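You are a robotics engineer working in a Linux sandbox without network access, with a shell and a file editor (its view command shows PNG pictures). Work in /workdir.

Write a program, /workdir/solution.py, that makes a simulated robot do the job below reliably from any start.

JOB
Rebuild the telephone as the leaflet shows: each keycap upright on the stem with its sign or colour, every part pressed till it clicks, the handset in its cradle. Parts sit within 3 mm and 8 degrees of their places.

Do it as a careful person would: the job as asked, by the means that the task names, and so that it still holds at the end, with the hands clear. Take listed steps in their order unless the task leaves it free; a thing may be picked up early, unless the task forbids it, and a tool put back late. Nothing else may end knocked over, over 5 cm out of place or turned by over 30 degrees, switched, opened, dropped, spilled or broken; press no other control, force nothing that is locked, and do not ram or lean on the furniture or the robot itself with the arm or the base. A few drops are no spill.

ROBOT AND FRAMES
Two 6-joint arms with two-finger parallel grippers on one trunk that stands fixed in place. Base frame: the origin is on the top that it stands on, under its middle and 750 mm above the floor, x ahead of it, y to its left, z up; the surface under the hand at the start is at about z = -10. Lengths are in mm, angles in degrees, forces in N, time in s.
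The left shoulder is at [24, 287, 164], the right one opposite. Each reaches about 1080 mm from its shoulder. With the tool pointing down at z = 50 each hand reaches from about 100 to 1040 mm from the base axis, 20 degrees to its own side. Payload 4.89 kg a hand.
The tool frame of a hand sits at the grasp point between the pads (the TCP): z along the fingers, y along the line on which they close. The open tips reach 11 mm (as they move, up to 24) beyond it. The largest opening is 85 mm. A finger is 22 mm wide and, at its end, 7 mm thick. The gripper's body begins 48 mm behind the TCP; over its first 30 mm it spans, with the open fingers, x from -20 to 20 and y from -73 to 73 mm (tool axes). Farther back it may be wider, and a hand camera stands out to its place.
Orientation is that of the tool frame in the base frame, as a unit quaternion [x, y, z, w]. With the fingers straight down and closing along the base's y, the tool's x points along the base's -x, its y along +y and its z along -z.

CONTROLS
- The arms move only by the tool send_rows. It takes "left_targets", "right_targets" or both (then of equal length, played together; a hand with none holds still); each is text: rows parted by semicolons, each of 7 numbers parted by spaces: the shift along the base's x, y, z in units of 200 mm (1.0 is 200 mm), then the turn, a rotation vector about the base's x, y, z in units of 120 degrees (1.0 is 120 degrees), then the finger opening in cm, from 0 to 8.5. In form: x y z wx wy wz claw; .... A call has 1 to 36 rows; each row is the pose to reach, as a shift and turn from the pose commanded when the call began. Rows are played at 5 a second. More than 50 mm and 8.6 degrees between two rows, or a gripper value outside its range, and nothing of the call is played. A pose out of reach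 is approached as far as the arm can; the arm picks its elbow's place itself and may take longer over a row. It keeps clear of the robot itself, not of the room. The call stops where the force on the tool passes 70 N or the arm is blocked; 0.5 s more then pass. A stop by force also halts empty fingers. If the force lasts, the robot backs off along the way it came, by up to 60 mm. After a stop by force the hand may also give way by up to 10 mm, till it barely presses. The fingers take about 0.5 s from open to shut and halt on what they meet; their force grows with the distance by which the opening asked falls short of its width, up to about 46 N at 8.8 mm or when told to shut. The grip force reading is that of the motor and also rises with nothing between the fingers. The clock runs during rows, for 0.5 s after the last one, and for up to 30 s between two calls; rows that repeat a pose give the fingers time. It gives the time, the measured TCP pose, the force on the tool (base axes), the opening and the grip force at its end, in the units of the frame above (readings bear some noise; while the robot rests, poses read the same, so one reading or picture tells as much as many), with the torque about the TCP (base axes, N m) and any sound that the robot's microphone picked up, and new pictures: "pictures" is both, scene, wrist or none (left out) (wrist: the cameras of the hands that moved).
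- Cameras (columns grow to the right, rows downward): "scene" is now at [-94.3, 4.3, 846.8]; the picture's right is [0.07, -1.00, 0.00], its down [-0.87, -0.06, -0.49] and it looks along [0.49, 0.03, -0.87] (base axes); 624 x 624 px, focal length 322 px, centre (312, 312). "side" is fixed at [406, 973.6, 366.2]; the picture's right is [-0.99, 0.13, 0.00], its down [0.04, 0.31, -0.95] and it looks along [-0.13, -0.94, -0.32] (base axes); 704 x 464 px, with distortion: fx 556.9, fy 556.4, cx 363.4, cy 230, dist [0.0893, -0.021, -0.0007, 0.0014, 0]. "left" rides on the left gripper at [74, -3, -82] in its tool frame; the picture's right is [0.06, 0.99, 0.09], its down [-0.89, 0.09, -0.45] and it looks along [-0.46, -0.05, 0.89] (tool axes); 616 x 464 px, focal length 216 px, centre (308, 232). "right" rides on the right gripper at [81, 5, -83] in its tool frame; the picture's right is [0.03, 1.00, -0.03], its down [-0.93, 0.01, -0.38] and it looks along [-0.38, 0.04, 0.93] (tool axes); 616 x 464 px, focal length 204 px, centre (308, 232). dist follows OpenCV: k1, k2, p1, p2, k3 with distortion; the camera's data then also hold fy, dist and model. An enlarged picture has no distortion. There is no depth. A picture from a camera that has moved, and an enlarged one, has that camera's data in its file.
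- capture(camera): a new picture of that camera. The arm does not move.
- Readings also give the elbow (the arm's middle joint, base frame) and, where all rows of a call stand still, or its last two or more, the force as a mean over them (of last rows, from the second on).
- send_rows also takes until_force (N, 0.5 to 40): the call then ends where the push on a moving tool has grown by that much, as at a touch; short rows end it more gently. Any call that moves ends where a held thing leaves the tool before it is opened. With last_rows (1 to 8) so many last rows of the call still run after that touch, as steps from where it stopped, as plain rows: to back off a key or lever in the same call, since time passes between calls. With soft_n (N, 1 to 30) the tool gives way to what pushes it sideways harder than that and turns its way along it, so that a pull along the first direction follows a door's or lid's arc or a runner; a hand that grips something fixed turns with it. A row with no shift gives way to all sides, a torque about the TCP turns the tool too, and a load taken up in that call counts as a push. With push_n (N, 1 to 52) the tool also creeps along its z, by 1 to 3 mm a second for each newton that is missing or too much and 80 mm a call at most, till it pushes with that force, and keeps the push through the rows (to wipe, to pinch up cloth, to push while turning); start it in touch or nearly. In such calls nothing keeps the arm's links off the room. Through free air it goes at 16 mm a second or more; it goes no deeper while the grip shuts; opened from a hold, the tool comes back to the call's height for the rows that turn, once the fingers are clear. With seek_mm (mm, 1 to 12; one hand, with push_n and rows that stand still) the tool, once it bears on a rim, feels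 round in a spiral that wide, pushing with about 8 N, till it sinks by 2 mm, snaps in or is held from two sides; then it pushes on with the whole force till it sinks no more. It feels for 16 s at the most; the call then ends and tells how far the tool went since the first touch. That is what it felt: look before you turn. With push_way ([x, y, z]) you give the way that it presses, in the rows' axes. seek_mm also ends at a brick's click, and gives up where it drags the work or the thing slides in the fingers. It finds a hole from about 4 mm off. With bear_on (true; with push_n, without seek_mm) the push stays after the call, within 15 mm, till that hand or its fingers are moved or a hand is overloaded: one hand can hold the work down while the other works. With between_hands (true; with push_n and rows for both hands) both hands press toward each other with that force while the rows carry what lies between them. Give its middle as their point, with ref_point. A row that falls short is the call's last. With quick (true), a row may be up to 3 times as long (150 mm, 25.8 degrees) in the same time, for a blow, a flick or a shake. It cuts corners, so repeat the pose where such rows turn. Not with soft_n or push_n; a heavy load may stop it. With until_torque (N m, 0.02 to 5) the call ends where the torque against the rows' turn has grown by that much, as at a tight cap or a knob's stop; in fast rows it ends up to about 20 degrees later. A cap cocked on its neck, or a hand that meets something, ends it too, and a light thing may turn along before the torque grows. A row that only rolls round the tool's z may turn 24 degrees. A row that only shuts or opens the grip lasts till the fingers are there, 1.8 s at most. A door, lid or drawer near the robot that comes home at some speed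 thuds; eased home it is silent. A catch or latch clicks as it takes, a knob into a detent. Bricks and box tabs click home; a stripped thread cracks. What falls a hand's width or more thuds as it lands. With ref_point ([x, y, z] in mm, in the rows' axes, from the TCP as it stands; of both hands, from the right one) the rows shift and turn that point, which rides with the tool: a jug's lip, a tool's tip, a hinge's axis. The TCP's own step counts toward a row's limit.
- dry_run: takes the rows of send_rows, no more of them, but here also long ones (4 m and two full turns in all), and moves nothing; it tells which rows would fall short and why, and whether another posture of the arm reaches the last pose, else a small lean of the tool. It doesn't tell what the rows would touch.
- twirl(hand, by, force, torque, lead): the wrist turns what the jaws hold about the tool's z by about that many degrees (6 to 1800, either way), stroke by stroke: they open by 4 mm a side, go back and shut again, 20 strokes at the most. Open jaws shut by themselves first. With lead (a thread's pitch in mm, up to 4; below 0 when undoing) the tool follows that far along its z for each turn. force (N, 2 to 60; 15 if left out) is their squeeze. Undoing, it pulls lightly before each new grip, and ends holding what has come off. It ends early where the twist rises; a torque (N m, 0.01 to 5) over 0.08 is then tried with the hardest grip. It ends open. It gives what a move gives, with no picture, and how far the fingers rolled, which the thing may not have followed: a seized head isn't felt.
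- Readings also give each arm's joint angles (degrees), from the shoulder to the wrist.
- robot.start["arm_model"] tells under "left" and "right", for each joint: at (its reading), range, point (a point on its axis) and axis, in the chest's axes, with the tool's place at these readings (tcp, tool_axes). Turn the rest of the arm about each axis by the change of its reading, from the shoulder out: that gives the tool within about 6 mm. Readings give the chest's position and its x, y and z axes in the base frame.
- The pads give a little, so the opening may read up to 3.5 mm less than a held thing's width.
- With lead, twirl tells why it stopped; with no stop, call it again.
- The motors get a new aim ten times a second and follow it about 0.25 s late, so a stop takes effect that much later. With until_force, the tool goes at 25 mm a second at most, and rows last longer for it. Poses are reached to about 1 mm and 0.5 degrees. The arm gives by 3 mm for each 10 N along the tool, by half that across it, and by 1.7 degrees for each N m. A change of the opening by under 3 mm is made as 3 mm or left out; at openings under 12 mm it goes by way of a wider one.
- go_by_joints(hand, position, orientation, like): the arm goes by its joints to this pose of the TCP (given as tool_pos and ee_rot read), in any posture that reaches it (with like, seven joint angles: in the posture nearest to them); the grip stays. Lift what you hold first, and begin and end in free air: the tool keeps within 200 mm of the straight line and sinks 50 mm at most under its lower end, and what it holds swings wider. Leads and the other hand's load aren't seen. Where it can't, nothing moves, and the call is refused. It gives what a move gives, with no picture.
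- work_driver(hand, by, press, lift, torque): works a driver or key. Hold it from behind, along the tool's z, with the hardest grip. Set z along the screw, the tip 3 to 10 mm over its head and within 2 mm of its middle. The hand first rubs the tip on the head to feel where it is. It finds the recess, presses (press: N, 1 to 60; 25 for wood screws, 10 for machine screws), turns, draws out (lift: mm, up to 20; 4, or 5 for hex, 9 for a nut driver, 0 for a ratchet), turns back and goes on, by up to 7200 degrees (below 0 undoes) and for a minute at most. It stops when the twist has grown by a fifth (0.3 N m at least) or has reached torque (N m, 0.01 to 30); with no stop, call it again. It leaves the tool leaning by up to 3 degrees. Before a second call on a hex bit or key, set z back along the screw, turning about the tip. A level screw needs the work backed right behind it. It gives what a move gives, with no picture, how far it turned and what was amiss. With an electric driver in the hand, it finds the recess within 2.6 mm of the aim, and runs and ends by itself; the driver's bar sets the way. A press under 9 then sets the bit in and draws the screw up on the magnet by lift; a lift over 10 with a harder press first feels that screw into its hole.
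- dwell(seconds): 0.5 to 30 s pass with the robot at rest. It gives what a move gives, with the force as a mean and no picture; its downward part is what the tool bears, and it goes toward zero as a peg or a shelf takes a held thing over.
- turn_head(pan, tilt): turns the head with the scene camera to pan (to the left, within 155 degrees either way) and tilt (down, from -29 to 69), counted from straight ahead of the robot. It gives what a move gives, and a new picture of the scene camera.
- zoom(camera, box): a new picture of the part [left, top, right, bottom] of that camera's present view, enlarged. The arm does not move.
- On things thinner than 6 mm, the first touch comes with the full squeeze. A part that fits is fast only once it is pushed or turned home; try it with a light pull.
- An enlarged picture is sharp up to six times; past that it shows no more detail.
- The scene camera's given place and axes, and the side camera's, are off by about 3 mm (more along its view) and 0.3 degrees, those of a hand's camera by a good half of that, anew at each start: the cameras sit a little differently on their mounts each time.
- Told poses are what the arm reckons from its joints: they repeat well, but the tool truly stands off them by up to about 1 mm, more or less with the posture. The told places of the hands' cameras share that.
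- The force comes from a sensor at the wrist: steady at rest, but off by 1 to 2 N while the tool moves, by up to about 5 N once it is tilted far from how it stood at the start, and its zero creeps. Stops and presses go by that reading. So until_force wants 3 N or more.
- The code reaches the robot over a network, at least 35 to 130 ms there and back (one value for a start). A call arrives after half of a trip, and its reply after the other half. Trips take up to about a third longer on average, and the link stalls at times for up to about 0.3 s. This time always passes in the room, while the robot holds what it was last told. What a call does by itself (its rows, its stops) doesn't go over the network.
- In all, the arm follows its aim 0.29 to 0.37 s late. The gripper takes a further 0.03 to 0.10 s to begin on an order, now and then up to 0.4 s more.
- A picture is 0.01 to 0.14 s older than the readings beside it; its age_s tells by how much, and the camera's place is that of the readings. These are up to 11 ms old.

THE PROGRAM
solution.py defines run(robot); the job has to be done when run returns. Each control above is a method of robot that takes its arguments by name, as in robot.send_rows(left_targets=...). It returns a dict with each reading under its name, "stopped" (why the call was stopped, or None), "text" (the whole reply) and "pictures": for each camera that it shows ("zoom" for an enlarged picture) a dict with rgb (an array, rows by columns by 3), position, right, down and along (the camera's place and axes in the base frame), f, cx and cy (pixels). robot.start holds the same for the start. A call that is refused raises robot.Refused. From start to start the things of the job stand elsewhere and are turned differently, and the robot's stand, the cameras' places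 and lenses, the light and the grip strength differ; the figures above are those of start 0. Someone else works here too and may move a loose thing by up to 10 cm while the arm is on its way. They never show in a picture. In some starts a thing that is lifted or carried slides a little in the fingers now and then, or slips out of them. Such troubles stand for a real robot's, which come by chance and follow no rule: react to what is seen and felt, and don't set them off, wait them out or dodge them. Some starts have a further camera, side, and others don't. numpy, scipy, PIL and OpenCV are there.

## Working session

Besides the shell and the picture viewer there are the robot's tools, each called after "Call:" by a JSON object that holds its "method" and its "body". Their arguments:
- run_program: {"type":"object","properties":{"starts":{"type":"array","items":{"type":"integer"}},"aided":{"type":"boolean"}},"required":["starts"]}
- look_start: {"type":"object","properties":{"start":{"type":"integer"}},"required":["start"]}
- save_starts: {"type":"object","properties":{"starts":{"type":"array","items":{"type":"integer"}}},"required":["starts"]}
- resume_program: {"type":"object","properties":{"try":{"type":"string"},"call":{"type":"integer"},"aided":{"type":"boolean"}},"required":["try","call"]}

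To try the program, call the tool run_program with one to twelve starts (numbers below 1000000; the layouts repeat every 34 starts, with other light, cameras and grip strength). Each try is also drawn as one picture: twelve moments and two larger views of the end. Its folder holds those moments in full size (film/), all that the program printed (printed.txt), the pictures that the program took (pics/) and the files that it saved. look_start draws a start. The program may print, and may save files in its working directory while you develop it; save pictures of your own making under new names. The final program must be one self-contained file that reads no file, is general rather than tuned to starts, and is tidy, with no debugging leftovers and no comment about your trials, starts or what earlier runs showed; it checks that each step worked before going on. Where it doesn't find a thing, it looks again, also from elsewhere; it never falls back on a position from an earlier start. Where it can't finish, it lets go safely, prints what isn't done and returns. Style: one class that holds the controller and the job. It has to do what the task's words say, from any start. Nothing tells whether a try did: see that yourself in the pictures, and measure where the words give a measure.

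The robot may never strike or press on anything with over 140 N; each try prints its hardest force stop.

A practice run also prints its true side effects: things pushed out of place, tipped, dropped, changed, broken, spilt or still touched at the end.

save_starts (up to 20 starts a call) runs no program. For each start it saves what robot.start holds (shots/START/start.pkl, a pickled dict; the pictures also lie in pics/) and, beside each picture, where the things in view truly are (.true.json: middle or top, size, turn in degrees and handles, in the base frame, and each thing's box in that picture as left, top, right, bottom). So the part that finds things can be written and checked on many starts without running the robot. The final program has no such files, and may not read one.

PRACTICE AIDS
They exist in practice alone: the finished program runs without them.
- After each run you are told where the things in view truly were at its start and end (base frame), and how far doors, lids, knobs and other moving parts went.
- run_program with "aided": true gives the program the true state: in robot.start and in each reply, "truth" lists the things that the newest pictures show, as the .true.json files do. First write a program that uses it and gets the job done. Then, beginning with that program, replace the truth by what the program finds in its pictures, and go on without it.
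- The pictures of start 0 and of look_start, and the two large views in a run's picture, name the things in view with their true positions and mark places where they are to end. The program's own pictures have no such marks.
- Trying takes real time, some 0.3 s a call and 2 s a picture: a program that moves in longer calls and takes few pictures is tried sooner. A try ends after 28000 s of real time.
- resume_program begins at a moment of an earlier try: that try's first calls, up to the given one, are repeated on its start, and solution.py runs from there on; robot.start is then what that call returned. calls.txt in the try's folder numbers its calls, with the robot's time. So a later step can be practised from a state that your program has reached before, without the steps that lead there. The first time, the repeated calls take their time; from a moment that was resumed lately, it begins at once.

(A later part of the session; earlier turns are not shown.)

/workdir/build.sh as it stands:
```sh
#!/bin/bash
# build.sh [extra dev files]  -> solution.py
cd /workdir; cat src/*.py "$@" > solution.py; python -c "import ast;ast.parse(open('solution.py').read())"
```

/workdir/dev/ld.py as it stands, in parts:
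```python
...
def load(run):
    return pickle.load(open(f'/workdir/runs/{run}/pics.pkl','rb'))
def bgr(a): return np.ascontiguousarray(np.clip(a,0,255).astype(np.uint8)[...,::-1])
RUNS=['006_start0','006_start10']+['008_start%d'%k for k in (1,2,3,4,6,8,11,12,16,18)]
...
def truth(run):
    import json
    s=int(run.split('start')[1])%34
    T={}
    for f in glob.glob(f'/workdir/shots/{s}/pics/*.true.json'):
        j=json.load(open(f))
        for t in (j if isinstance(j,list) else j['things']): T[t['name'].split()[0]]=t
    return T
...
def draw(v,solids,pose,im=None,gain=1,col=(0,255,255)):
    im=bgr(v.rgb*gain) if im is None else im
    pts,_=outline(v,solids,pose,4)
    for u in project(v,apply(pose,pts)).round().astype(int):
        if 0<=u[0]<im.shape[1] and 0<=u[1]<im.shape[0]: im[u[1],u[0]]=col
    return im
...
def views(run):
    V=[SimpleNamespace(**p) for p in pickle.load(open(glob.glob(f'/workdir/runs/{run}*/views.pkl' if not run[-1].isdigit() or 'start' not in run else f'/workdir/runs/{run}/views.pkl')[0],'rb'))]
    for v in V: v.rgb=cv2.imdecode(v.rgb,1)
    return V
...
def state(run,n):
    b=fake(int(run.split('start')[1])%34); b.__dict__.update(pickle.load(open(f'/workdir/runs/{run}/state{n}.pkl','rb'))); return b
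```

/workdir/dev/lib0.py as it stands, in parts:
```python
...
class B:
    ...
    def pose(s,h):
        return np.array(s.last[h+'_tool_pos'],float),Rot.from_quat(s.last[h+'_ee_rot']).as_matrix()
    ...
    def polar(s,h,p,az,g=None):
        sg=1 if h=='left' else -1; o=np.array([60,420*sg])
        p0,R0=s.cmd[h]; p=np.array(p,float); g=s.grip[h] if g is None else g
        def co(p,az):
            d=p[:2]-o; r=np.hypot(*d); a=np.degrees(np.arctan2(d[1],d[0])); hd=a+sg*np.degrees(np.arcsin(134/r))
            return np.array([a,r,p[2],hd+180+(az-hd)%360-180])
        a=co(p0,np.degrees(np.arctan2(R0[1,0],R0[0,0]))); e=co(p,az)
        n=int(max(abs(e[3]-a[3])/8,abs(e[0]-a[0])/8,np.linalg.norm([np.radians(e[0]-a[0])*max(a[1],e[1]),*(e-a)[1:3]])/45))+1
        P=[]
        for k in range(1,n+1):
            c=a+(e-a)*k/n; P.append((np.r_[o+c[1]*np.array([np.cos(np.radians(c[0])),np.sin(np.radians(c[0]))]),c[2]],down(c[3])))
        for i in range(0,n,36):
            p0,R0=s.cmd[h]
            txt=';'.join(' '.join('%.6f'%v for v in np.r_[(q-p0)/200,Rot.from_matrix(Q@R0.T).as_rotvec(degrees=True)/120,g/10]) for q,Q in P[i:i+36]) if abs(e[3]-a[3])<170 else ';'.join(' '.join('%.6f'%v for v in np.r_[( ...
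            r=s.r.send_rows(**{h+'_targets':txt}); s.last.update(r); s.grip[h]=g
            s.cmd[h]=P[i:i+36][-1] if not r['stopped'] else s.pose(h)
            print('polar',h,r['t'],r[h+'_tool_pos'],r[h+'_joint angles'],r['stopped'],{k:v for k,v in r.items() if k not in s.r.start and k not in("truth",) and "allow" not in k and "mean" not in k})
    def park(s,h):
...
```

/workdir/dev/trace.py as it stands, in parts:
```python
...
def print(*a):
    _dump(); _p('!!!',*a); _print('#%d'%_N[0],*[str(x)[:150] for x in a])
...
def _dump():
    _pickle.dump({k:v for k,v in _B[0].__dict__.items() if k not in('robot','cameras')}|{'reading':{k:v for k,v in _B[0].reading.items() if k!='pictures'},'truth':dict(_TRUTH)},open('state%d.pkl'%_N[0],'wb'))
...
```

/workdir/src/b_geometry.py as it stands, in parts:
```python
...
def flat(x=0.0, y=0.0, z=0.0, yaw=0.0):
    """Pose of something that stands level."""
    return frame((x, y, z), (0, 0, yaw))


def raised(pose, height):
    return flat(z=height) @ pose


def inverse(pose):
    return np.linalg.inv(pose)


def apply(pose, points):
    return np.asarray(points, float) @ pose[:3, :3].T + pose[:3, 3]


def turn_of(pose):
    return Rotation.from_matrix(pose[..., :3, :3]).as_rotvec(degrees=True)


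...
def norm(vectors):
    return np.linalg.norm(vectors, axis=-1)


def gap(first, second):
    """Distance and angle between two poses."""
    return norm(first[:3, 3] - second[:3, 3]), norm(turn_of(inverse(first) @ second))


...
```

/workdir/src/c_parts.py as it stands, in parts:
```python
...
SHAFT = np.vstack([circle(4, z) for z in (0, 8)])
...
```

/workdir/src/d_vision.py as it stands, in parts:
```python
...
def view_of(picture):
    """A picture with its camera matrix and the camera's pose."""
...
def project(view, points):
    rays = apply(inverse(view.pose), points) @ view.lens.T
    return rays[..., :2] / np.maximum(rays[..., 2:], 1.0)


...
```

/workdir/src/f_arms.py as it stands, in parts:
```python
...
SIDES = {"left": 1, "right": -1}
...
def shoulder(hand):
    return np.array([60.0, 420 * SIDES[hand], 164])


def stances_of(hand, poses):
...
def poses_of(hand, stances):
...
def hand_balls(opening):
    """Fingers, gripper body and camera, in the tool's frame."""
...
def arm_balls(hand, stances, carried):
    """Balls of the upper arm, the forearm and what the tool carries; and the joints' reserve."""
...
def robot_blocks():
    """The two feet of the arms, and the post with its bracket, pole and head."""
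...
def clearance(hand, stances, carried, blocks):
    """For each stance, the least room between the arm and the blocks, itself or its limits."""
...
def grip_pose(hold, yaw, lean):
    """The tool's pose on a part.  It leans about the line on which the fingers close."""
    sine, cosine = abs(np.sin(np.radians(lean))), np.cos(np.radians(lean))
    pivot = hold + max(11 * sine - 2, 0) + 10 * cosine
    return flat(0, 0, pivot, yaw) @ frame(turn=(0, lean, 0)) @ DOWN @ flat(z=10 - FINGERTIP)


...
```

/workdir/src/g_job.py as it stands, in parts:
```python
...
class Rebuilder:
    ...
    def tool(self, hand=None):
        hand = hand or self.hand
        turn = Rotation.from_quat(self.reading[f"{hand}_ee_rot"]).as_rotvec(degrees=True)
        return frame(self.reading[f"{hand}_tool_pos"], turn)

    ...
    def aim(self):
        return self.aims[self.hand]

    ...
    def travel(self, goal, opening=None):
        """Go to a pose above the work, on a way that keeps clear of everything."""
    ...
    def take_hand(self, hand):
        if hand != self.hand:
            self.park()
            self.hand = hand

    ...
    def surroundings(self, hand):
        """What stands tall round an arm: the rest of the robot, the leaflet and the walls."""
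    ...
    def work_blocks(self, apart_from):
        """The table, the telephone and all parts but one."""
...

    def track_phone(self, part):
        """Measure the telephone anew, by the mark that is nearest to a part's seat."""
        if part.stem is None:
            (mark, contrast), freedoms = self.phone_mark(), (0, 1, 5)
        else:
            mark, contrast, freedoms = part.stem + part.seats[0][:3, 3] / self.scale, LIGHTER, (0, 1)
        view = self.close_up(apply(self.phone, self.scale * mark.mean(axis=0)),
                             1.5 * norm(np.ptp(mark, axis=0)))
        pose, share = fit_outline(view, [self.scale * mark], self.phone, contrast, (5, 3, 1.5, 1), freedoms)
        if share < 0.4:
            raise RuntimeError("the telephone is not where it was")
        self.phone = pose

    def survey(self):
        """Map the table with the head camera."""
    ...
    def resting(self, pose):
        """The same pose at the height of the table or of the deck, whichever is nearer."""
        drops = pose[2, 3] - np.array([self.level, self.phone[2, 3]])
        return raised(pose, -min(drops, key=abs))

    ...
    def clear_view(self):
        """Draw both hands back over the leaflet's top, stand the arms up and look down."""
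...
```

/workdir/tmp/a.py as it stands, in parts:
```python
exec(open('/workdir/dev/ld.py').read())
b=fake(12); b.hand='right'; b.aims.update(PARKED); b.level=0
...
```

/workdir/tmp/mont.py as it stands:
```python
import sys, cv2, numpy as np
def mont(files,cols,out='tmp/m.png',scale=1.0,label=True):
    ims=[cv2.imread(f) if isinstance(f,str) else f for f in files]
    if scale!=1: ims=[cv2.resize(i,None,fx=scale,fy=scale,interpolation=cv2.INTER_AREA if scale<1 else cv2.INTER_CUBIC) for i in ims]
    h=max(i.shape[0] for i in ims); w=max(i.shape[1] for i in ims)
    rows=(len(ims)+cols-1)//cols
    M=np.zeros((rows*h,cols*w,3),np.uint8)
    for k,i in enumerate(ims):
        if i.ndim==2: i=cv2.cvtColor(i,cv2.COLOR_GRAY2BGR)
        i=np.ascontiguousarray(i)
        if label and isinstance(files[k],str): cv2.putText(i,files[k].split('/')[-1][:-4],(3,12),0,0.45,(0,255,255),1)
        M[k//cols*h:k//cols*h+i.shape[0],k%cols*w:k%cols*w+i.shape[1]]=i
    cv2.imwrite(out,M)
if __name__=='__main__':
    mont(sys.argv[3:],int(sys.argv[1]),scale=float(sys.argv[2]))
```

Call:
{"method": "run_program", "body": {"starts": [12,0,5,3], "aided": true}}

```text
start 12: the program ran to its end; ended at 597 s after 438 calls; force stops 0; side effects: none; picture: runs/012_start12/film.png
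truly, at the start (base frame, mm): telephone base middle [312.0, -139.0, 20.0], turned -89.0 degrees; washed handset middle [299.0, 207.0, 17.0], turned 90.0 degrees; one keycap middle [430.0, -573.0, 6.0], turned 87.0 degrees; two keycap middle [463.0, -12.0, 6.0], turned 166.0 degrees; three keycap middle [385.0, -273.0, 6.0], turned 55.0 degrees; four keycap middle [212.0, 4.0, 6.0], turned 19.0 degrees; five keycap middle [283.0, 61.0, 6.0], turned 131.0 degrees; six keycap middle [203.0, -402.0, 6.0], turned 174.0 degrees; seven keycap middle [132.0, -174.0, 6.0], turned -57.0 degrees; eight keycap middle [154.0, -264.0, 6.0], turned 110.0 degrees; nine keycap middle [414.0, -452.0, 6.0], turned 121.0 degrees; star keycap middle [432.0, 118.0, 6.0], turned -170.0 degrees; zero keycap middle [466.0, -330.0, 6.0], turned -70.0 degrees; hash keycap middle [55.0, -284.0, 6.0], turned 138.0 degrees; help keycap middle [121.0, -7.0, 6.0], turned -144.0 degrees; reception keycap middle [92.0, -140.0, 6.0], turned 110.0 degrees
truly, at the end (base frame, mm): telephone base middle [311.0, -136.0, 20.0], turned -90.0 degrees; washed handset middle [299.0, 207.0, 17.0], turned 90.0 degrees; one keycap middle [309.0, -141.0, 39.0], turned -90.0 degrees; two keycap middle [309.0, -173.0, 39.0], turned -90.0 degrees; three keycap middle [309.0, -206.0, 39.0], turned -91.0 degrees; four keycap middle [283.0, -141.0, 39.0], turned -90.0 degrees; five keycap middle [283.0, -173.0, 39.0], turned -90.0 degrees; six keycap middle [283.0, -206.0, 39.0], turned -90.0 degrees; seven keycap middle [257.0, -141.0, 39.0], turned -90.0 degrees; eight keycap middle [257.0, -173.0, 39.0], turned -90.0 degrees; nine keycap middle [257.0, -206.0, 39.0], turned -90.0 degrees; star keycap middle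 [231.0, -141.0, 39.0], turned -90.0 degrees; zero keycap middle [231.0, -173.0, 39.0], turned -90.0 degrees; hash keycap middle [231.0, -206.0, 39.0], turned -90.0 degrees; help keycap middle [370.0, -131.0, 39.0], turned -90.0 degrees; reception keycap middle [369.0, -159.0, 39.0], turned -90.0 degrees
#65 MAID: it is not where it was
#194 6: the arm fell short
#290 #: the arm fell short
#329 #: the arm fell short
#401 knob: it does not slip onto its seat
#419 knob: it does not slip onto its seat
#437 knob: it does not slip onto its seat
seated 17 t=597 real=492 cpu=50

start 0: the program ran to its end; ended at 284 s after 231 calls; force stops 0; side effects: none; picture: runs/012_start0/film.png
truly, at the start (base frame, mm): telephone base middle [316.0, 115.0, 10.0], turned -87.0 degrees; washed handset middle [453.0, 411.0, 7.0], turned -177.0 degrees; one keycap middle [259.0, 357.0, -3.0], turned 57.0 degrees; two keycap middle [171.0, 416.0, -3.0], turned -175.0 degrees; three keycap middle [411.0, -35.0, -3.0], turned -83.0 degrees; four keycap middle [196.0, 345.0, -3.0], turned 63.0 degrees; five keycap middle [179.0, 114.0, -3.0], turned -23.0 degrees; six keycap middle [467.0, -46.0, -3.0], turned -5.0 degrees; seven keycap middle [279.0, -202.0, -3.0], turned 145.0 degrees; eight keycap middle [138.0, 22.0, -3.0], turned -39.0 degrees; nine keycap middle [284.0, 315.0, -3.0], turned -89.0 degrees; star keycap middle [151.0, 288.0, -3.0], turned 52.0 degrees; zero keycap middle [267.0, -29.0, -3.0], turned -37.0 degrees; hash keycap middle [330.0, 447.0, -3.0], turned 140.0 degrees; help keycap middle [224.0, -44.0, -3.0], turned -146.0 degrees; reception keycap middle [96.0, 242.0, -3.0], turned -123.0 degrees
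truly, at the end (base frame, mm): telephone base middle [316.0, 116.0, 10.0], turned -87.0 degrees; washed handset middle [453.0, 411.0, 7.0], turned -177.0 degrees; one keycap middle [315.0, 111.0, 29.0], turned -87.0 degrees; two keycap middle [171.0, 416.0, -3.0], turned -175.0 degrees; three keycap middle [318.0, 47.0, 29.0], turned -87.0 degrees; four keycap middle [289.0, 109.0, 29.0], turned -87.0 degrees; five keycap middle [291.0, 78.0, 29.0], turned -87.0 degrees; six keycap middle [292.0, 46.0, 29.0], turned -86.0 degrees; seven keycap middle [279.0, -202.0, -3.0], turned 145.0 degrees; eight keycap middle [138.0, 22.0, -3.0], turned -39.0 degrees; nine keycap middle [284.0, 315.0, -3.0], turned -89.0 degrees; star keycap middle [151.0, 288.0, -3.0], turned 52.0 degrees; zero keycap middle [267.0, -29.0, -3.0], turned -37.0 degrees; hash keycap middle [330.0, 447.0, -3.0], turned 140.0 degrees; help keycap middle [374.0, 124.0, 29.0], turned -87.0 degrees; reception keycap middle [375.0, 96.0, 29.0], turned -87.0 degrees
#168 6: it does not slip onto its seat
#189 2: the arm fell short
#210 2: the arm fell short
#230 2: the arm fell short
seated 9 t=284 real=233 cpu=21

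start 5: the program ran to its end; ended at 125 s after 120 calls; force stops 0; side effects: none; picture: runs/012_start5/film.png
truly, at the start (base frame, mm): telephone base middle [285.0, 81.0, 14.0], turned -103.0 degrees; washed handset middle [421.0, 350.0, 11.0], turned -10.0 degrees; one keycap middle [32.0, -156.0, 1.0], turned 167.0 degrees; two keycap middle [285.0, 434.0, 1.0], turned -4.0 degrees; three keycap middle [400.0, 528.0, 1.0], turned 89.0 degrees; four keycap middle [19.0, -77.0, 1.0], turned 130.0 degrees; five keycap middle [190.0, -164.0, 1.0], turned -40.0 degrees; six keycap middle [369.0, -127.0, 1.0], turned -177.0 degrees; seven keycap middle [319.0, -75.0, 1.0], turned -134.0 degrees; eight keycap middle [120.0, 40.0, 1.0], turned -17.0 degrees; nine keycap middle [243.0, 361.0, 1.0], turned 13.0 degrees; star keycap middle [156.0, -60.0, 1.0], turned -73.0 degrees; zero keycap middle [246.0, 244.0, 1.0], turned -100.0 degrees; hash keycap middle [252.0, 295.0, 1.0], turned -40.0 degrees; help keycap middle [243.0, -190.0, 1.0], turned -159.0 degrees; reception keycap middle [323.0, 269.0, 1.0], turned -39.0 degrees
truly, at the end (base frame, mm): telephone base middle [285.0, 81.0, 14.0], turned -103.0 degrees; washed handset middle [421.0, 350.0, 11.0], turned -10.0 degrees; one keycap middle [32.0, -156.0, 1.0], turned 167.0 degrees; two keycap middle [285.0, 434.0, 1.0], turned -4.0 degrees; three keycap middle [400.0, 528.0, 1.0], turned 89.0 degrees; four keycap middle [19.0, -77.0, 1.0], turned 130.0 degrees; five keycap middle [190.0, -164.0, 1.0], turned -40.0 degrees; six keycap middle [369.0, -127.0, 1.0], turned -177.0 degrees; seven keycap middle [319.0, -75.0, 1.0], turned -134.0 degrees; eight keycap middle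 [120.0, 40.0, 1.0], turned -17.0 degrees; nine keycap middle [243.0, 361.0, 1.0], turned 13.0 degrees; star keycap middle [156.0, -60.0, 1.0], turned -73.0 degrees; zero keycap middle [246.0, 244.0, 1.0], turned -100.0 degrees; hash keycap middle [252.0, 295.0, 1.0], turned -40.0 degrees; help keycap middle [340.0, 73.0, 32.0], turned -103.0 degrees; reception keycap middle [334.0, 47.0, 32.0], turned -103.0 degrees
#47 DESK: it is not where it was
#82 MAID: no hand can get at it
#102 MAID: no hand can get at it
#120 MAID: no hand can get at it
seated 2 t=117 real=106 cpu=11

start 3: the program ran to its end; ended at 138 s after 100 calls; force stops 0; side effects: none; picture: runs/012_start3/film.png
truly, at the start (base frame, mm): telephone base middle [322.0, 10.0, 15.0], turned -95.0 degrees; washed handset middle [233.0, 432.0, 12.0], turned -65.0 degrees; one keycap middle [281.0, -230.0, 2.0], turned -86.0 degrees; two keycap middle [454.0, -244.0, 2.0], turned -18.0 degrees; three keycap middle [328.0, 150.0, 2.0], turned -174.0 degrees; four keycap middle [231.0, -127.0, 2.0], turned 85.0 degrees; five keycap middle [306.0, -157.0, 2.0], turned 20.0 degrees; six keycap middle [269.0, 164.0, 2.0], turned -162.0 degrees; seven keycap middle [113.0, -94.0, 2.0], turned -118.0 degrees; eight keycap middle [392.0, 293.0, 2.0], turned 47.0 degrees; nine keycap middle [174.0, -124.0, 2.0], turned 62.0 degrees; star keycap middle [127.0, 78.0, 2.0], turned -20.0 degrees; zero keycap middle [311.0, 203.0, 2.0], turned 47.0 degrees; hash keycap middle [227.0, 302.0, 2.0], turned -86.0 degrees; help keycap middle [149.0, 246.0, 2.0], turned -42.0 degrees; reception keycap middle [135.0, -46.0, 2.0], turned -111.0 degrees
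truly, at the end (base frame, mm): telephone base middle [322.0, 10.0, 15.0], turned -95.0 degrees; washed handset middle [233.0, 432.0, 12.0], turned -65.0 degrees; one keycap middle [281.0, -230.0, 2.0], turned -86.0 degrees; two keycap middle [454.0, -244.0, 2.0], turned -18.0 degrees; three keycap middle [328.0, 150.0, 2.0], turned -174.0 degrees; four keycap middle [231.0, -127.0, 2.0], turned 85.0 degrees; five keycap middle [306.0, -157.0, 2.0], turned 20.0 degrees; six keycap middle [269.0, 164.0, 2.0], turned -162.0 degrees; seven keycap middle [113.0, -94.0, 2.0], turned -118.0 degrees; eight keycap middle [392.0, 293.0, 2.0], turned 47.0 degrees; nine keycap middle [174.0, -124.0, 2.0], turned 62.0 degrees; star keycap middle [127.0, 78.0, 2.0], turned -20.0 degrees; zero keycap middle [311.0, 203.0, 2.0], turned 47.0 degrees; hash keycap middle [227.0, 302.0, 2.0], turned -86.0 degrees; help keycap middle [469.0, 30.0, 2.0], turned -90.0 degrees; reception keycap middle [135.0, -46.0, 2.0], turned -111.0 degrees
#50 FOOD: it is not where it was
#61 FOOD: it is not where it was
#75 HELP: it is not where it was
#86 HELP: it is not where it was
#98 FOOD: the fingers did not close on it squarely
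seated 0 t=138 real=100 cpu=7
```

```bash
cd /workdir && cat > dev/why.sh <<'E'
#!/bin/bash
# why.sh run nlines [pattern]
grep -v "> track\|> check\|> park\|> mount\|> approach\|> press " /workdir/runs/$1/log.txt | grep -B${2:-5} "!!! $3" | sed 's/^ *//' | cut -c1-${4:-125}
E
chmod +x dev/why.sh; dev/why.sh 012_start12 4; echo; dev/why.sh 012_start0 6 6;  dev/why.sh 012_start0 3 2
```

```text
> insert
#64 t=89.3 r n=14 [371.5, -189.3, 91.2] F [-0.4, 0.8, 0.5] w 14.0   
pic 16 #65
read_key MAID (371.6 -189.5 63.2|-88.9) 0.791
!!! MAID: it is not where it was
--
read_key 6 (202.3 -400.9 -1.0|173.0) 0.992
< approach left w 18.2 lean -0 cost 19.4 direct True
> pick
#194 t=285.1 l n=6 [203.3, -400.2, 83.8] F [-0.1, -0.7, 1.2] w 30.5   {'left hand out of reach, approached as far as the arm 
!!! 6: the arm fell short
--
read_key # (54.5 -283.5 -1.0|138.0) 0.980
< approach left w 18.2 lean -0 cost 14.6 direct True
> pick
#290 t=400.6 l n=6 [54.4, -283.2, 34.8] F [0.3, -0.2, 0.6] w 30.5   {'left hand out of reach, approached as far as the arm ca
!!! #: the arm fell short
--
read_key # (54.5 -283.4 -1.0|138.0) 0.980
< approach left w 18.2 lean -0 cost 14.5 direct True
> pick
#329 t=449.7 l n=6 [54.6, -283.8, 36.2] F [-1.4, -0.1, 0.5] w 30.5   {'left hand out of reach, approached as far as the arm c
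!!! #: the arm fell short
--
fit_outline (310.0 -175.1 31.4|-90.0) d(1.5 1.8 0.0|-0.0) 0.66
#399 t=539.3 r n=3 [403.0, -175.0, 91.1] F [0.4, 1.9, -0.8] w 18.1   
#400 t=541.0 r n=5 [403.0, -174.2, 64.8] F [-2.4, 3.8, 8.5] w 18.1   
#401 t=542.1 r n=2 [403.5, -175.1, 94.0] F [0.4, 1.2, -0.6] w 18.1   
!!! knob: it does not slip onto its seat
--
fit_outline (310.0 -175.0 31.4|-90.0) d(-0.1 -0.0 0.0|-0.0) 0.66
#417 t=563.7 r n=3 [402.9, -174.7, 91.4] F [0.2, 1.7, 0.2] w 18.1   
#418 t=565.4 r n=5 [403.3, -175.1, 65.7] F [-3.3, -0.4, 12.8] w 18.1   
#419 t=566.5 r n=2 [403.0, -175.2, 92.6] F [-0.3, 1.6, -0.1] w 18.1   
!!! knob: it does not slip onto its seat
--
fit_outline (310.2 -174.9 31.4|-90.0) d(-0.1 0.3 0.0|-0.0) 0.66
#435 t=588.7 r n=3 [403.8, -174.8, 91.3] F [-0.4, 1.4, 0.0] w 18.1   
#436 t=590.4 r n=5 [403.1, -174.2, 64.6] F [-3.1, 1.6, 10.0] w 18.1   
#437 t=591.5 r n=2 [402.7, -175.0, 93.3] F [-0.5, 1.1, -0.7] w 18.1   
!!! knob: it does not slip onto its seat

pic 44 #165
read_key 6 (291.9 44.3 54.3|-86.3) 0.981
pic 45 #166
fit_outline (315.1 78.7 22.2|-87.0) d(-0.8 0.0 0.0|-0.1) 0.67
#167 t=214.7 r n=5 [292.1, 45.8, 54.9] F [-1.7, -2.3, 6.7] w 18.0   
#168 t=215.8 r n=2 [291.8, 45.7, 84.6] F [0.4, -0.1, -0.5] w 18.0   
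!!! 6: it does not slip onto its seat
#187 t=238.8 r n=2 [291.1, 45.6, 82.3] F [0.2, -0.7, -0.6] w 21.6   
#188 t=243.7 r n=20 [203.2, 367.9, 82.4] F [0.4, -0.8, 0.0] w 25.5   
#189 t=245.0 r n=5 [179.3, 407.3, 82.3] F [0.0, -1.0, -0.3] w 25.5   {'right hand out of reach, approached as far as the arm 
!!! 2: the arm fell short
--
< survey phone (315.9 78.5 22.2|-87.3) s 0.995 missing [] {'face plate': '(433.7 -276.6 -9.6|-64.5)', 'handset': '(450.6 408.
route via 1
#210 t=262.1 r n=23 [172.5, 400.7, 96.0] F [0.1, -1.0, 0.2] w 25.5   {'right hand out of reach, approached as far as the arm 
!!! 2: the arm fell short
--
< survey phone (316.0 78.5 22.2|-87.3) s 0.995 missing [] {'handset': '(450.6 408.4 -9.6|3.9)', 'knob': '(229.7 401.9 -9.6|15
route via 1
#230 t=278.2 r n=23 [171.5, 402.5, 96.8] F [0.7, -0.5, -0.1] w 25.5   {'right hand out of reach, approached as far as the arm
!!! 2: the arm fell short
```

```bash
cd /workdir && dev/why.sh 012_start3 3; dev/why.sh 012_start5 3 | head -9; grep "< survey" runs/012_start3/log.txt | python -c "
import sys,re
for l in sys.stdin: print(l[:75],re.findall(r\"'(?:FOOD|HELP)': '[^']*'\",l))"; grep "< survey" runs/012_start5/log.txt | python -c "
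import sys,re
for l in sys.stdin: print(l[:75],re.findall(r\"'(?:MAID|DESK)': '[^']*'\",l))"; sed -n '194p;290p' runs/012_start12/calls.txt | cut -c1-300
```

```text
#49 t=59.5 r n=7 [370.2, -68.9, 88.4] F [-0.2, 0.1, -0.2] w 13.1   
pic 12 #50
read_key FOOD (377.3 -69.6 60.4|-97.3) 0.470
!!! FOOD: it is not where it was
--
#60 t=74.5 r n=2 [471.0, -60.0, 24.2] F [0.6, 0.0, 1.4] w 13.1   
pic 14 #61
read_key FOOD (471.2 -59.1 -3.8|-90.5) 0.750
!!! FOOD: it is not where it was
--
#74 t=95.9 r n=11 [377.4, 9.3, 88.4] F [0.4, 0.6, 0.1] w 13.1   
pic 17 #75
read_key HELP (377.6 10.2 60.5|-95.1) 0.796
!!! HELP: it is not where it was
--
#85 t=110.9 r n=2 [471.6, 29.9, 24.8] F [0.5, 0.1, 0.8] w 13.1   
pic 19 #86
read_key HELP (471.8 29.9 -3.8|-90.0) 0.714
!!! HELP: it is not where it was
--
#96 t=129.4 r n=6 [470.8, -58.9, 23.9] F [0.2, 0.1, 0.5] w 25.3   
#97 t=130.8 r n=2 [470.8, -58.9, 23.9] F [0.0, 0.1, 0.6] w 0.0   
#98 t=132.1 r n=2 [470.7, -58.9, 23.9] F [0.1, -0.1, 0.6] w 24.9   
!!! FOOD: the fingers did not close on it squarely
#46 t=59.0 r n=2 [323.9, 269.2, 23.7] F [0.0, 0.2, 0.4] w 13.3   
pic 11 #47
read_key DESK (323.7 269.6 -4.4|-39.0) 0.786
!!! DESK: it is not where it was
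--
#80 t=108.0 r n=1 [340.0, 73.4, 54.3] F [0.7, 3.3, -1.0] w 13.3   
#81 t=109.4 r n=2 [340.1, 73.3, 54.1] F [-0.6, 0.3, 0.2] w 17.2   
#82 t=110.5 r n=2 [339.9, 73.0, 87.8] F [0.2, 0.5, -0.7] w 17.2   
!!! MAID: no hand can get at it
  < survey phone (311.0 -24.4 27.0|-95.1) s 0.950 missing [] {'face plate': ["'FOOD': '(271.0 -131.8 -5.0|-61.4)'", "'HELP': '(144.3 245.9 -5.0|-42.0)'"]
  < survey phone (272.7 45.8 27.0|-102.7) s 0.956 missing ['FOOD'] {'handse ["'DESK': '(320.2 267.3 -5.0|-39.0)'", "'MAID': '(70.0 -41.9 -5.0|106.0)'"]
  < survey phone (275.8 46.9 26.0|-102.8) s 0.950 missing ['FOOD'] {'face p ["'MAID': '(72.5 -40.5 -4.4|105.5)'"]
  < survey phone (275.9 46.8 26.0|-102.8) s 0.950 missing ['FOOD'] {'face p ["'MAID': '(72.5 -40.5 -4.4|106.0)'"]
194 285.1 s send_rows
290 400.6 s send_rows
```

```bash
cd /workdir && grep -h "out of reach" runs/012_start12/log.txt runs/012_start0/log.txt | cut -c70-400; grep -B16 '!!! 6' runs/012_start0/log.txt | grep -v "pic\|> " | cut -c1-120; grep -A34 '!!! 6' runs/012_start0/log.txt | grep -v "pic\|> " | tail -13| cut -c1-120; grep -h "  calibrate " runs/012_*/log.txt; python - <<'E'
exec(open('/workdir/dev/ld.py').read())
for r,n in (('012_start12',194),('012_start12',290),('012_start0',189),('012_start0',210)):
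    b=state(r,n); st=stances_of(b.hand,b.tool()); u,l,t,res=arm_balls(b.hand,st,hand_balls(30))
    print(st,800-res,b.reading[b.hand+'_joint angles'],b.reading[b.hand+'_elbow'],u[0,-1], clearance(b.hand,st,hand_balls(30),robot_blocks()))
V=views('012_start3'); W=views('012_start12')
k=[v for v in W if v.tag=='track_phone' and v.held[0]=='knob']
ims=[bgr(255*(v.rgb/255.)**0.6) for v in (V[11],V[12],V[14],V[17],V[19],W[16])]
for v in k[1:]:
    ims.append(draw(v,[v.scale*SHAFT],v.phone@flat(0,92*v.scale))[132:332,175:441].repeat(2,0).repeat(2,1))
mont(ims,4,scale=0.6)
E
```

```text
30.5   {'left hand out of reach, approached as far as the arm can': 'row 1 (row 1: the arm would meet the other arm; short by 12.0 mm and 0.0 degrees)'}
.5   {'left hand out of reach, approached as far as the arm can': "row 4 (row 4: the arm would meet the robot's body; short by 8.0 mm and 0.0 degrees)"}
0.5   {'left hand out of reach, approached as far as the arm can': "row 4 (row 4: the arm would meet the robot's body; short by 9.0 mm and 0.0 degrees)"}
5.5   {'right hand out of reach, approached as far as the arm can': "row 3 (row 3: the arm would meet the robot's body; short by 9.0 mm and 4.0 degrees)"}
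5.5   {'right hand out of reach, approached as far as the arm can': "row 21 (row 21: the arm would meet the robot's body; short by 20.0 mm and 3.0 degrees)"}
25.5   {'right hand out of reach, approached as far as the arm can': "row 21 (row 21: the arm would meet the robot's body; short by 20.0 mm and 3.0 degrees)"}
      #160 t=207.1 r n=6 [466.1, -46.0, 18.6] F [0.0, -0.1, -0.2] w 30.0   
      #161 t=208.4 r n=2 [466.1, -46.0, 18.7] F [0.0, -0.4, 0.6] w 18.0   
      read_key 6 (466.3 -47.0 -9.6|-6.3) 0.979
      #163 t=209.8 r n=3 [465.8, -46.1, 82.3] F [0.4, -0.2, -0.2] w 18.0   
      #164 t=212.9 r n=12 [292.4, 44.7, 82.6] F [0.2, -0.8, -0.1] w 18.0   
      read_key 6 (291.9 44.3 54.3|-86.3) 0.981
      fit_outline (315.1 78.7 22.2|-87.0) d(-0.8 0.0 0.0|-0.1) 0.67
      #167 t=214.7 r n=5 [292.1, 45.8, 54.9] F [-1.7, -2.3, 6.7] w 18.0   
      #168 t=215.8 r n=2 [291.8, 45.7, 84.6] F [0.4, -0.1, -0.5] w 18.0   
!!! 6: it does not slip onto its seat
  < approach right w 17.9 lean -0 cost 0.8 direct True
      #176 t=228.1 r n=6 [320.6, -30.8, 18.3] F [0.3, -0.4, 0.3] w 29.7   
      #177 t=229.4 r n=2 [320.6, -30.8, 18.5] F [0.8, 0.0, 1.5] w 18.0   
      read_key 6 (320.7 -31.3 -9.6|-90.5) 0.975
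      #179 t=230.7 r n=3 [320.3, -30.8, 82.5] F [0.4, -0.2, -0.3] w 18.0   
      #180 t=232.2 r n=4 [290.9, 46.0, 82.2] F [0.9, -0.3, 0.4] w 18.0   
      read_key 6 (291.8 45.4 54.1|-87.2) 0.980
      fit_outline (315.2 78.6 22.2|-87.1) d(0.1 0.1 0.0|-0.0) 0.63
      #183 t=234.1 r n=5 [291.5, 46.0, 52.0] F [0.1, -1.5, 1.1] w 18.0   
      #184 t=235.6 r n=4 [291.1, 45.9, 50.5] F [-4.6, -7.0, 22.5] w 18.0 snap  
      #185 t=236.4 r n=1 [291.1, 45.7, 50.5] F [-0.3, -1.5, 3.4] w 18.0   
      #186 t=237.7 r n=2 [291.2, 45.6, 49.6] F [0.1, -0.7, 0.6] w 21.6   
      #187 t=238.8 r n=2 [291.1, 45.6, 82.3] F [0.2, -0.7, -0.6] w 21.6   
      calibrate [-0.78  0.48  1.08] [-0.13 -0.18  0.03] phone (316.2 78.2 22.2|-87.4) s 0.9950 level -9.64
      calibrate [-2.53  1.5  -1.61] [-0.09  0.08 -0.1 ] phone (315.6 78.0 22.2|-86.9) s 0.9950 level -9.64
      calibrate [-1.76 -1.4  -1.19] [-0.09  0.11  0.19] phone (310.2 -176.4 31.4|-89.4) s 1.0113 level -0.99
      calibrate [-2.07 -0.16  2.17] [0.05 0.2  0.02] phone (310.5 -176.6 31.4|-89.1) s 1.0113 level -0.96
      calibrate [ 1.05 -0.67  0.98] [ 0.01 -0.24  0.08] phone (316.9 -24.7 26.7|-95.5) s 0.9540 level -3.80
      calibrate [-2.23  0.47  0.79] [0.21 0.07 0.03] phone (317.0 -24.8 26.7|-95.2) s 0.9540 level -3.79
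      calibrate [-0.72 -1.35 -0.07] [-0.13 -0.17  0.03] phone (275.8 47.2 26.0|-102.9) s 0.9496 level -4.38
      calibrate [-0.81  0.34  0.3 ] [-0.09  0.05 -0.04] phone (275.5 47.3 26.0|-102.7) s 0.9496 level -4.37
[[-70.87 823.12  83.8    0.3    0.12 -26.03]] [741.12] [70.8, 53.5, 0.0, 49.9, 103.0, 90.0, -26.1] [166.1, 95.0, 416.9] [ 41.63  51.95 416.73  66.  ] [4.18]
[[-79.4  689.48  34.8   -0.16  -0.2  -52.59]] [714.4] [79.4, 38.6, 0.0, 85.5, 124.1, 89.8, -52.6] [101.8, 158.0, 496.1] [-26.93 134.22 496.33  66.  ] [9.26]
[[ 68.75 840.57  82.3    6.4   13.04 113.6 ]] [759.06] [68.8, 56.8, 0.0, 43.3, 93.7, 77.0, -113.6] [181.9, -86.1, 397.0] [ 60.17 -38.77 397.09  66.  ] [12.73]
[[ 68.98 834.66  96.     6.88  13.22 114.94]] [756.58] [69.0, 55.1, 0.0, 44.4, 92.7, 76.7, -114.9] [178.9, -92.1, 407.1] [ 56.28 -44.92 406.83  66.  ] [6.31]
```

View /workdir/tmp/m.png

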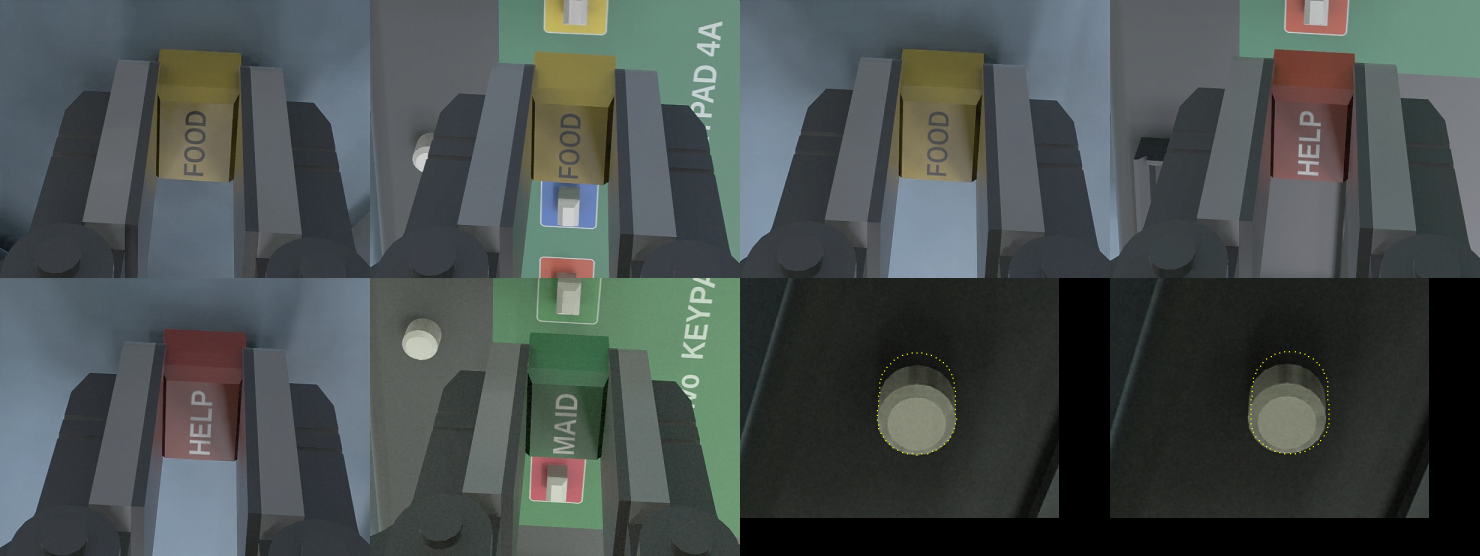

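```bash
cd /workdir && python - <<'E'
exec(open('/workdir/dev/ld.py').read())
b=state('012_start5',82); p=b.parts['MAID']; pose=b.resting(b.loose['MAID'])
print({n:q[:2,3].round() for n,q in b.loose.items() if gap(q,pose)[0]<110})
for hand in SIDES:
  for yaw,w,_ in p.grips:
    out=[]
    for lean in (-45,-30,0,30,45,60):
        g=pose@grip_pose(p.hold,yaw,lean); st=stances_of(hand,[g,raised(g,64)]); c=hand_balls(w+12)
        S=b.surroundings(hand); r=np.array([clearance(hand,st,c,[k]) for k in S])
        out.append('%4.0f/%-2d %4.0f/%-2d %3.0f'%(r[:,0].min(),r[:,0].argmin(),r[:,1].min(),r[:,1].argmin(),clearance(hand,st[:1],c,b.work_blocks('MAID'))[0]))
    print(hand[0],'%3d'%yaw,' | '.join(out))
R=[]
for s in range(20):
    T=truth('start%d'%s)
    for n,t in T.items():
        if n in('telephone','washed'): continue
        c=np.array(t['centre'][:2]); R.append((norm(c),min(norm(c-(60,420)),norm(c-(60,-420))),s,*c))
R=np.array(R); print(R[R[:,0].argsort()[:12]][:,[0,2,3,4]].round().tolist()); print(R[R[:,1].argsort()[:12]][:,1:].round().tolist()); print(R[:,3:].min(0),R[:,3:].max(0))
E
```

```text
{'MAID': array([ 72., -40.]), '*': array([157., -60.]), '4': array([ 19., -77.]), '8': array([121.,  40.])}
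l   0   -8/0    -8/0   -8 |   -7/0    -7/0   -7 |  -27/6    -9/6   -7 |  -45/6   -34/7   -6 |  -49/5   -46/7   -6 |  -61/4   -46/7   -7
l 180  -49/5   -46/7    3 |  -45/6   -34/7    3 |  -27/6    -9/6    4 |   -1/4     0/6    3 |   -1/4    -0/6    3 |   -1/4    -2/6    3
l  90   -3/4   -14/6  -18 |   -7/6   -20/6    3 |  -36/6   -27/6    4 |  -57/7   -63/7    3 |  -73/7   -75/7    3 |  -62/4   -56/7    3
l 270  -73/7   -75/7    3 |  -57/7   -63/7    3 |  -36/6   -27/6    4 |   -7/6   -20/6    3 |   -3/4   -14/6    3 |   -2/4   -13/6  -18
r   0  -67/0   -44/0  -67 |   -5/0    -7/30  -5 |  -27/6    -9/6    4 |  -45/6   -34/7    3 |  -49/5   -46/7    3 |  -61/4   -46/7    3
r 180  -49/5   -46/7    3 |  -45/6   -34/7    3 |  -27/6    -9/6    4 |   -5/0    -7/30  -5 |  -67/0   -44/0  -67 | -105/0  -100/0  -105
r  90   -3/4   -14/6  -18 |   -7/6   -20/6    3 |  -36/6   -27/6    4 |  -42/5   -32/7    3 |  -50/5   -48/7    3 |  -62/4   -50/7    3
r 270  -50/5   -48/7    3 |  -42/5   -32/7    3 |  -36/6   -27/6    4 |   -7/6   -20/6    3 |   -3/4   -14/6    3 |   -2/4   -13/6  -18
[[75.0, 15.0, 23.0, -71.0], [79.0, 5.0, 19.0, -77.0], [85.0, 18.0, 75.0, 41.0], [88.0, 13.0, 77.0, 43.0], [90.0, 10.0, 85.0, 30.0], [100.0, 4.0, 11.0, 99.0], [102.0, 9.0, 79.0, -64.0], [103.0, 2.0, 34.0, -97.0], [106.0, 11.0, 106.0, -3.0], [110.0, 7.0, 29.0, 106.0], [112.0, 16.0, 22.0, -110.0], [114.0, 17.0, 37.0, -108.0]]
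[[111.0, 0.0, 171.0, 416.0], [115.0, 19.0, 99.0, -312.0], [121.0, 6.0, 141.0, -330.0], [122.0, 1.0, 104.0, 306.0], [123.0, 2.0, 152.0, 339.0], [126.0, 11.0, 121.0, -310.0], [134.0, 18.0, 190.0, -387.0], [135.0, 13.0, 185.0, 370.0], [136.0, 12.0, 55.0, -284.0], [136.0, 2.0, 196.0, 426.0], [137.0, 10.0, 165.0, -332.0], [144.0, 2.0, 110.0, 285.0]]
[   8. -599.] [545. 564.]
```

```bash
cd /workdir && python - <<'E'
exec(open('/workdir/dev/ld.py').read())
ims=[]
cands=[]
for r in RUNS+['007_start0']:
    try: P=load(r)
    except Exception as e: continue
    for i,p in enumerate(P):
        if p['rgb'].shape[1]!=616: continue
        v=view_of(p); u=project(v,np.array([0,0,40.])); d=apply(inverse(v.pose),[0,0,40.])[2]
        if 60<u[0]<556 and 60<u[1]<404 and d>0: cands.append((v.lens[0,0]/d,r,i,v))
for r in ('012_start0','012_start12','012_start3','012_start5','011_start0','011_start5'):
    for i,v in enumerate(views(r)):
        u=project(v,np.array([0,0,40.])); d=apply(inverse(v.pose),[0,0,40.])[2]
        if 60<u[0]<556 and 60<u[1]<404 and d>0: cands.append((v.lens[0,0]/d,r,i,v))
cands.sort(key=lambda c:-c[0]); print([(round(c[0],2),c[1],c[2],c[3].pose[:3,3].round()) for c in cands[:6]])
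mont([bgr(255*(c[3].rgb/255.)**0.6) for c in cands[:4]],2)
E
```

```text
[(np.float64(0.95), '008_start16', 34, array([141., 120., 231.])), (np.float64(0.67), '012_start12', 0, array([ 316., -160.,  362.])), (np.float64(0.54), '012_start0', 0, array([309.,  99., 358.])), (np.float64(0.48), '012_start3', 0, array([320.,  -4., 358.])), (np.float64(0.47), '011_start5', 0, array([288.,  62., 361.])), (np.float64(0.47), '012_start5', 0, array([289.,  62., 361.]))]
```

View /workdir/tmp/m.png

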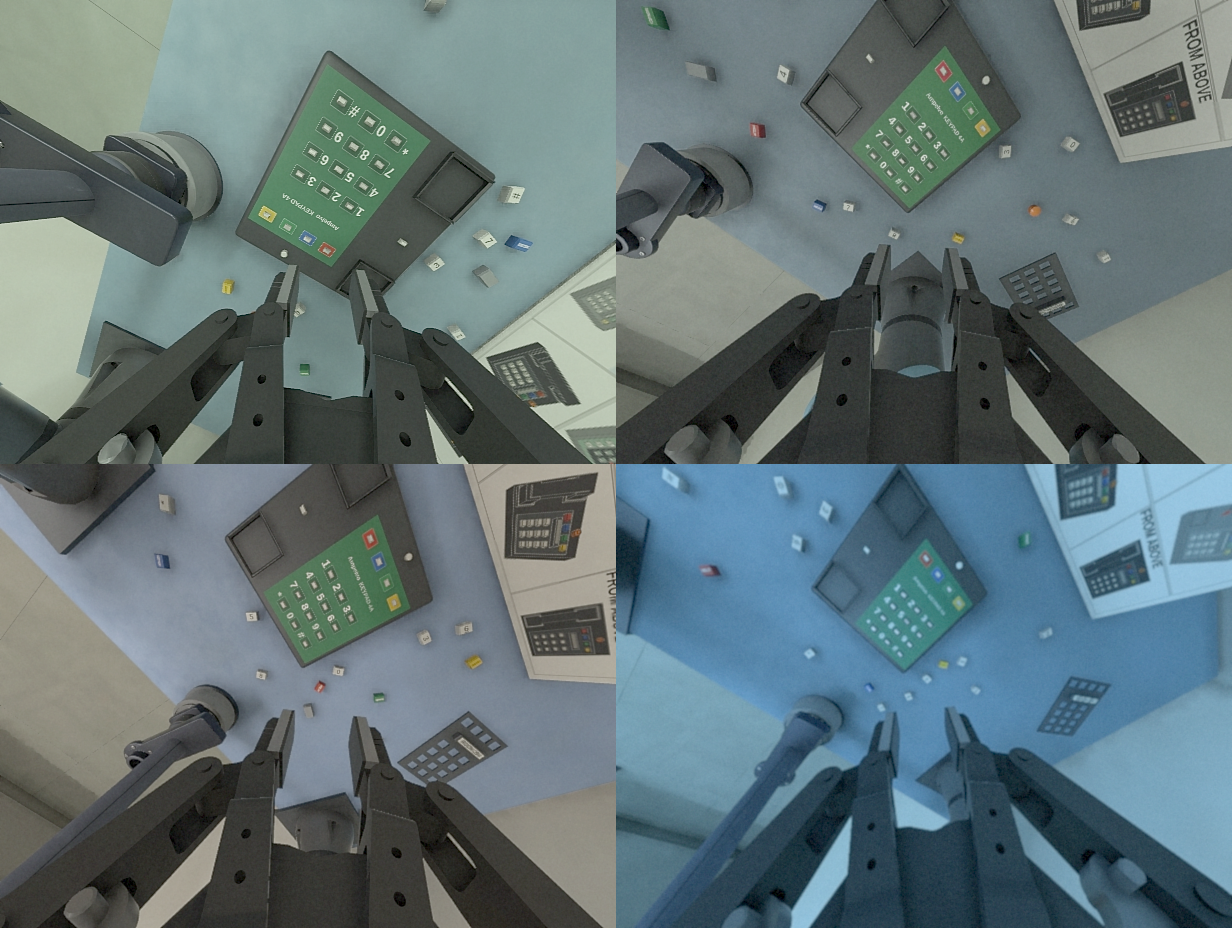

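```bash
cd /workdir && cat > dev/probe.py <<'E'

def _main(b):
    b.clear_view(); b.survey()
    rnd=np.random.default_rng(1); out=[]
    for hand in SIDES:
        b.take_hand(hand)
        home=poses_of(hand,np.array([[-30*SIDES[hand],480,200,0,0,0.]]))[0]
        b.travel(home,28); s0=stances_of(hand,b.aim)[0]; c=hand_balls(28); B=robot_blocks()
        for kind,centre,N in (('post',(0,0),110),('own',shoulder(hand)[:2],60),('other',shoulder(hand)[:2]*(1,-1),80)):
            n=0; B=b.surroundings(hand)
            for _ in range(4000):
                az=np.radians(rnd.uniform(-100,100)); d=np.array([np.cos(az),np.sin(az)])
                g=grip_pose(4.5,rnd.uniform(0,360),rnd.choice([-30,-15,0,0,15,30,45,60])); z=b.level+rnd.choice([0,0,32,64])
                rs=np.arange(300,20,-2.5); P=np.array([flat(*(centre+d*r),z)@g for r in rs]); st=stances_of(hand,P)
                cl=clearance(hand,st,c,B); cl0=clearance(hand,st,c,[])
                k=np.argmax(cl<0)
                if k<12 or k>len(rs)-20 or cl[k-12]<12 or (kind!='own' and cl0[k-12:k+20].min()<0): continue
                P=P[k-12:k+20]
                if clearance(hand,np.linspace(s0,st[k-12],30),c,B).min()<10: continue
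                way=list(poses_of(hand,np.linspace(s0,st[k-12],5)[1:4]))+list(P)
                rows=[[*(p[:3,3]-b.aim[:3,3])/200,*turn_of(p@inverse(b.aim))/120,2.8] for p in way]
                try: r=b.robot.dry_run(**{hand+'_targets':';'.join(' '.join('%.5f'%x for x in row) for row in rows)})['text']
                except Exception as e: r='EXC '+str(e)
                out.append(dict(hand=hand,kind=kind,P=P,text=r)); n+=1
                if n>=N: break
    _pickle.dump(out,open('probe.pkl','wb')); _dump()
E
./build.sh dev/trace.py dev/probe.py
```

```text
(no output)
```

Call:
{"method": "run_program", "body": {"starts": [5], "aided": true}}

```text
start 5: the program ran to its end; ended at 144 s after 526 calls; force stops 0; side effects: none; picture: runs/013_start5/film.png
truly, at the start (base frame, mm): telephone base middle [285.0, 81.0, 14.0], turned -103.0 degrees; washed handset middle [421.0, 350.0, 11.0], turned -10.0 degrees; one keycap middle [32.0, -156.0, 1.0], turned 167.0 degrees; two keycap middle [285.0, 434.0, 1.0], turned -4.0 degrees; three keycap middle [400.0, 528.0, 1.0], turned 89.0 degrees; four keycap middle [19.0, -77.0, 1.0], turned 130.0 degrees; five keycap middle [190.0, -164.0, 1.0], turned -40.0 degrees; six keycap middle [369.0, -127.0, 1.0], turned -177.0 degrees; seven keycap middle [319.0, -75.0, 1.0], turned -134.0 degrees; eight keycap middle [120.0, 40.0, 1.0], turned -17.0 degrees; nine keycap middle [243.0, 361.0, 1.0], turned 13.0 degrees; star keycap middle [156.0, -60.0, 1.0], turned -73.0 degrees; zero keycap middle [246.0, 244.0, 1.0], turned -100.0 degrees; hash keycap middle [252.0, 295.0, 1.0], turned -40.0 degrees; help keycap middle [243.0, -190.0, 1.0], turned -159.0 degrees; reception keycap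 middle [323.0, 269.0, 1.0], turned -39.0 degrees
truly, at the end (base frame, mm): telephone base middle [285.0, 81.0, 14.0], turned -103.0 degrees; washed handset middle [421.0, 350.0, 11.0], turned -10.0 degrees; one keycap middle [32.0, -156.0, 1.0], turned 167.0 degrees; two keycap middle [285.0, 434.0, 1.0], turned -4.0 degrees; three keycap middle [400.0, 528.0, 1.0], turned 89.0 degrees; four keycap middle [19.0, -77.0, 1.0], turned 130.0 degrees; five keycap middle [190.0, -164.0, 1.0], turned -40.0 degrees; six keycap middle [369.0, -127.0, 1.0], turned -177.0 degrees; seven keycap middle [319.0, -75.0, 1.0], turned -134.0 degrees; eight keycap middle [120.0, 40.0, 1.0], turned -17.0 degrees; nine keycap middle [243.0, 361.0, 1.0], turned 13.0 degrees; star keycap middle [156.0, -60.0, 1.0], turned -73.0 degrees; zero keycap middle [246.0, 244.0, 1.0], turned -100.0 degrees; hash keycap middle [252.0, 295.0, 1.0], turned -40.0 degrees; help keycap middle [243.0, -190.0, 1.0], turned -159.0 degrees; reception keycap middle [323.0, 269.0, 1.0], turned -39.0 degrees
seated 0 t=89 real=186 cpu=40
```

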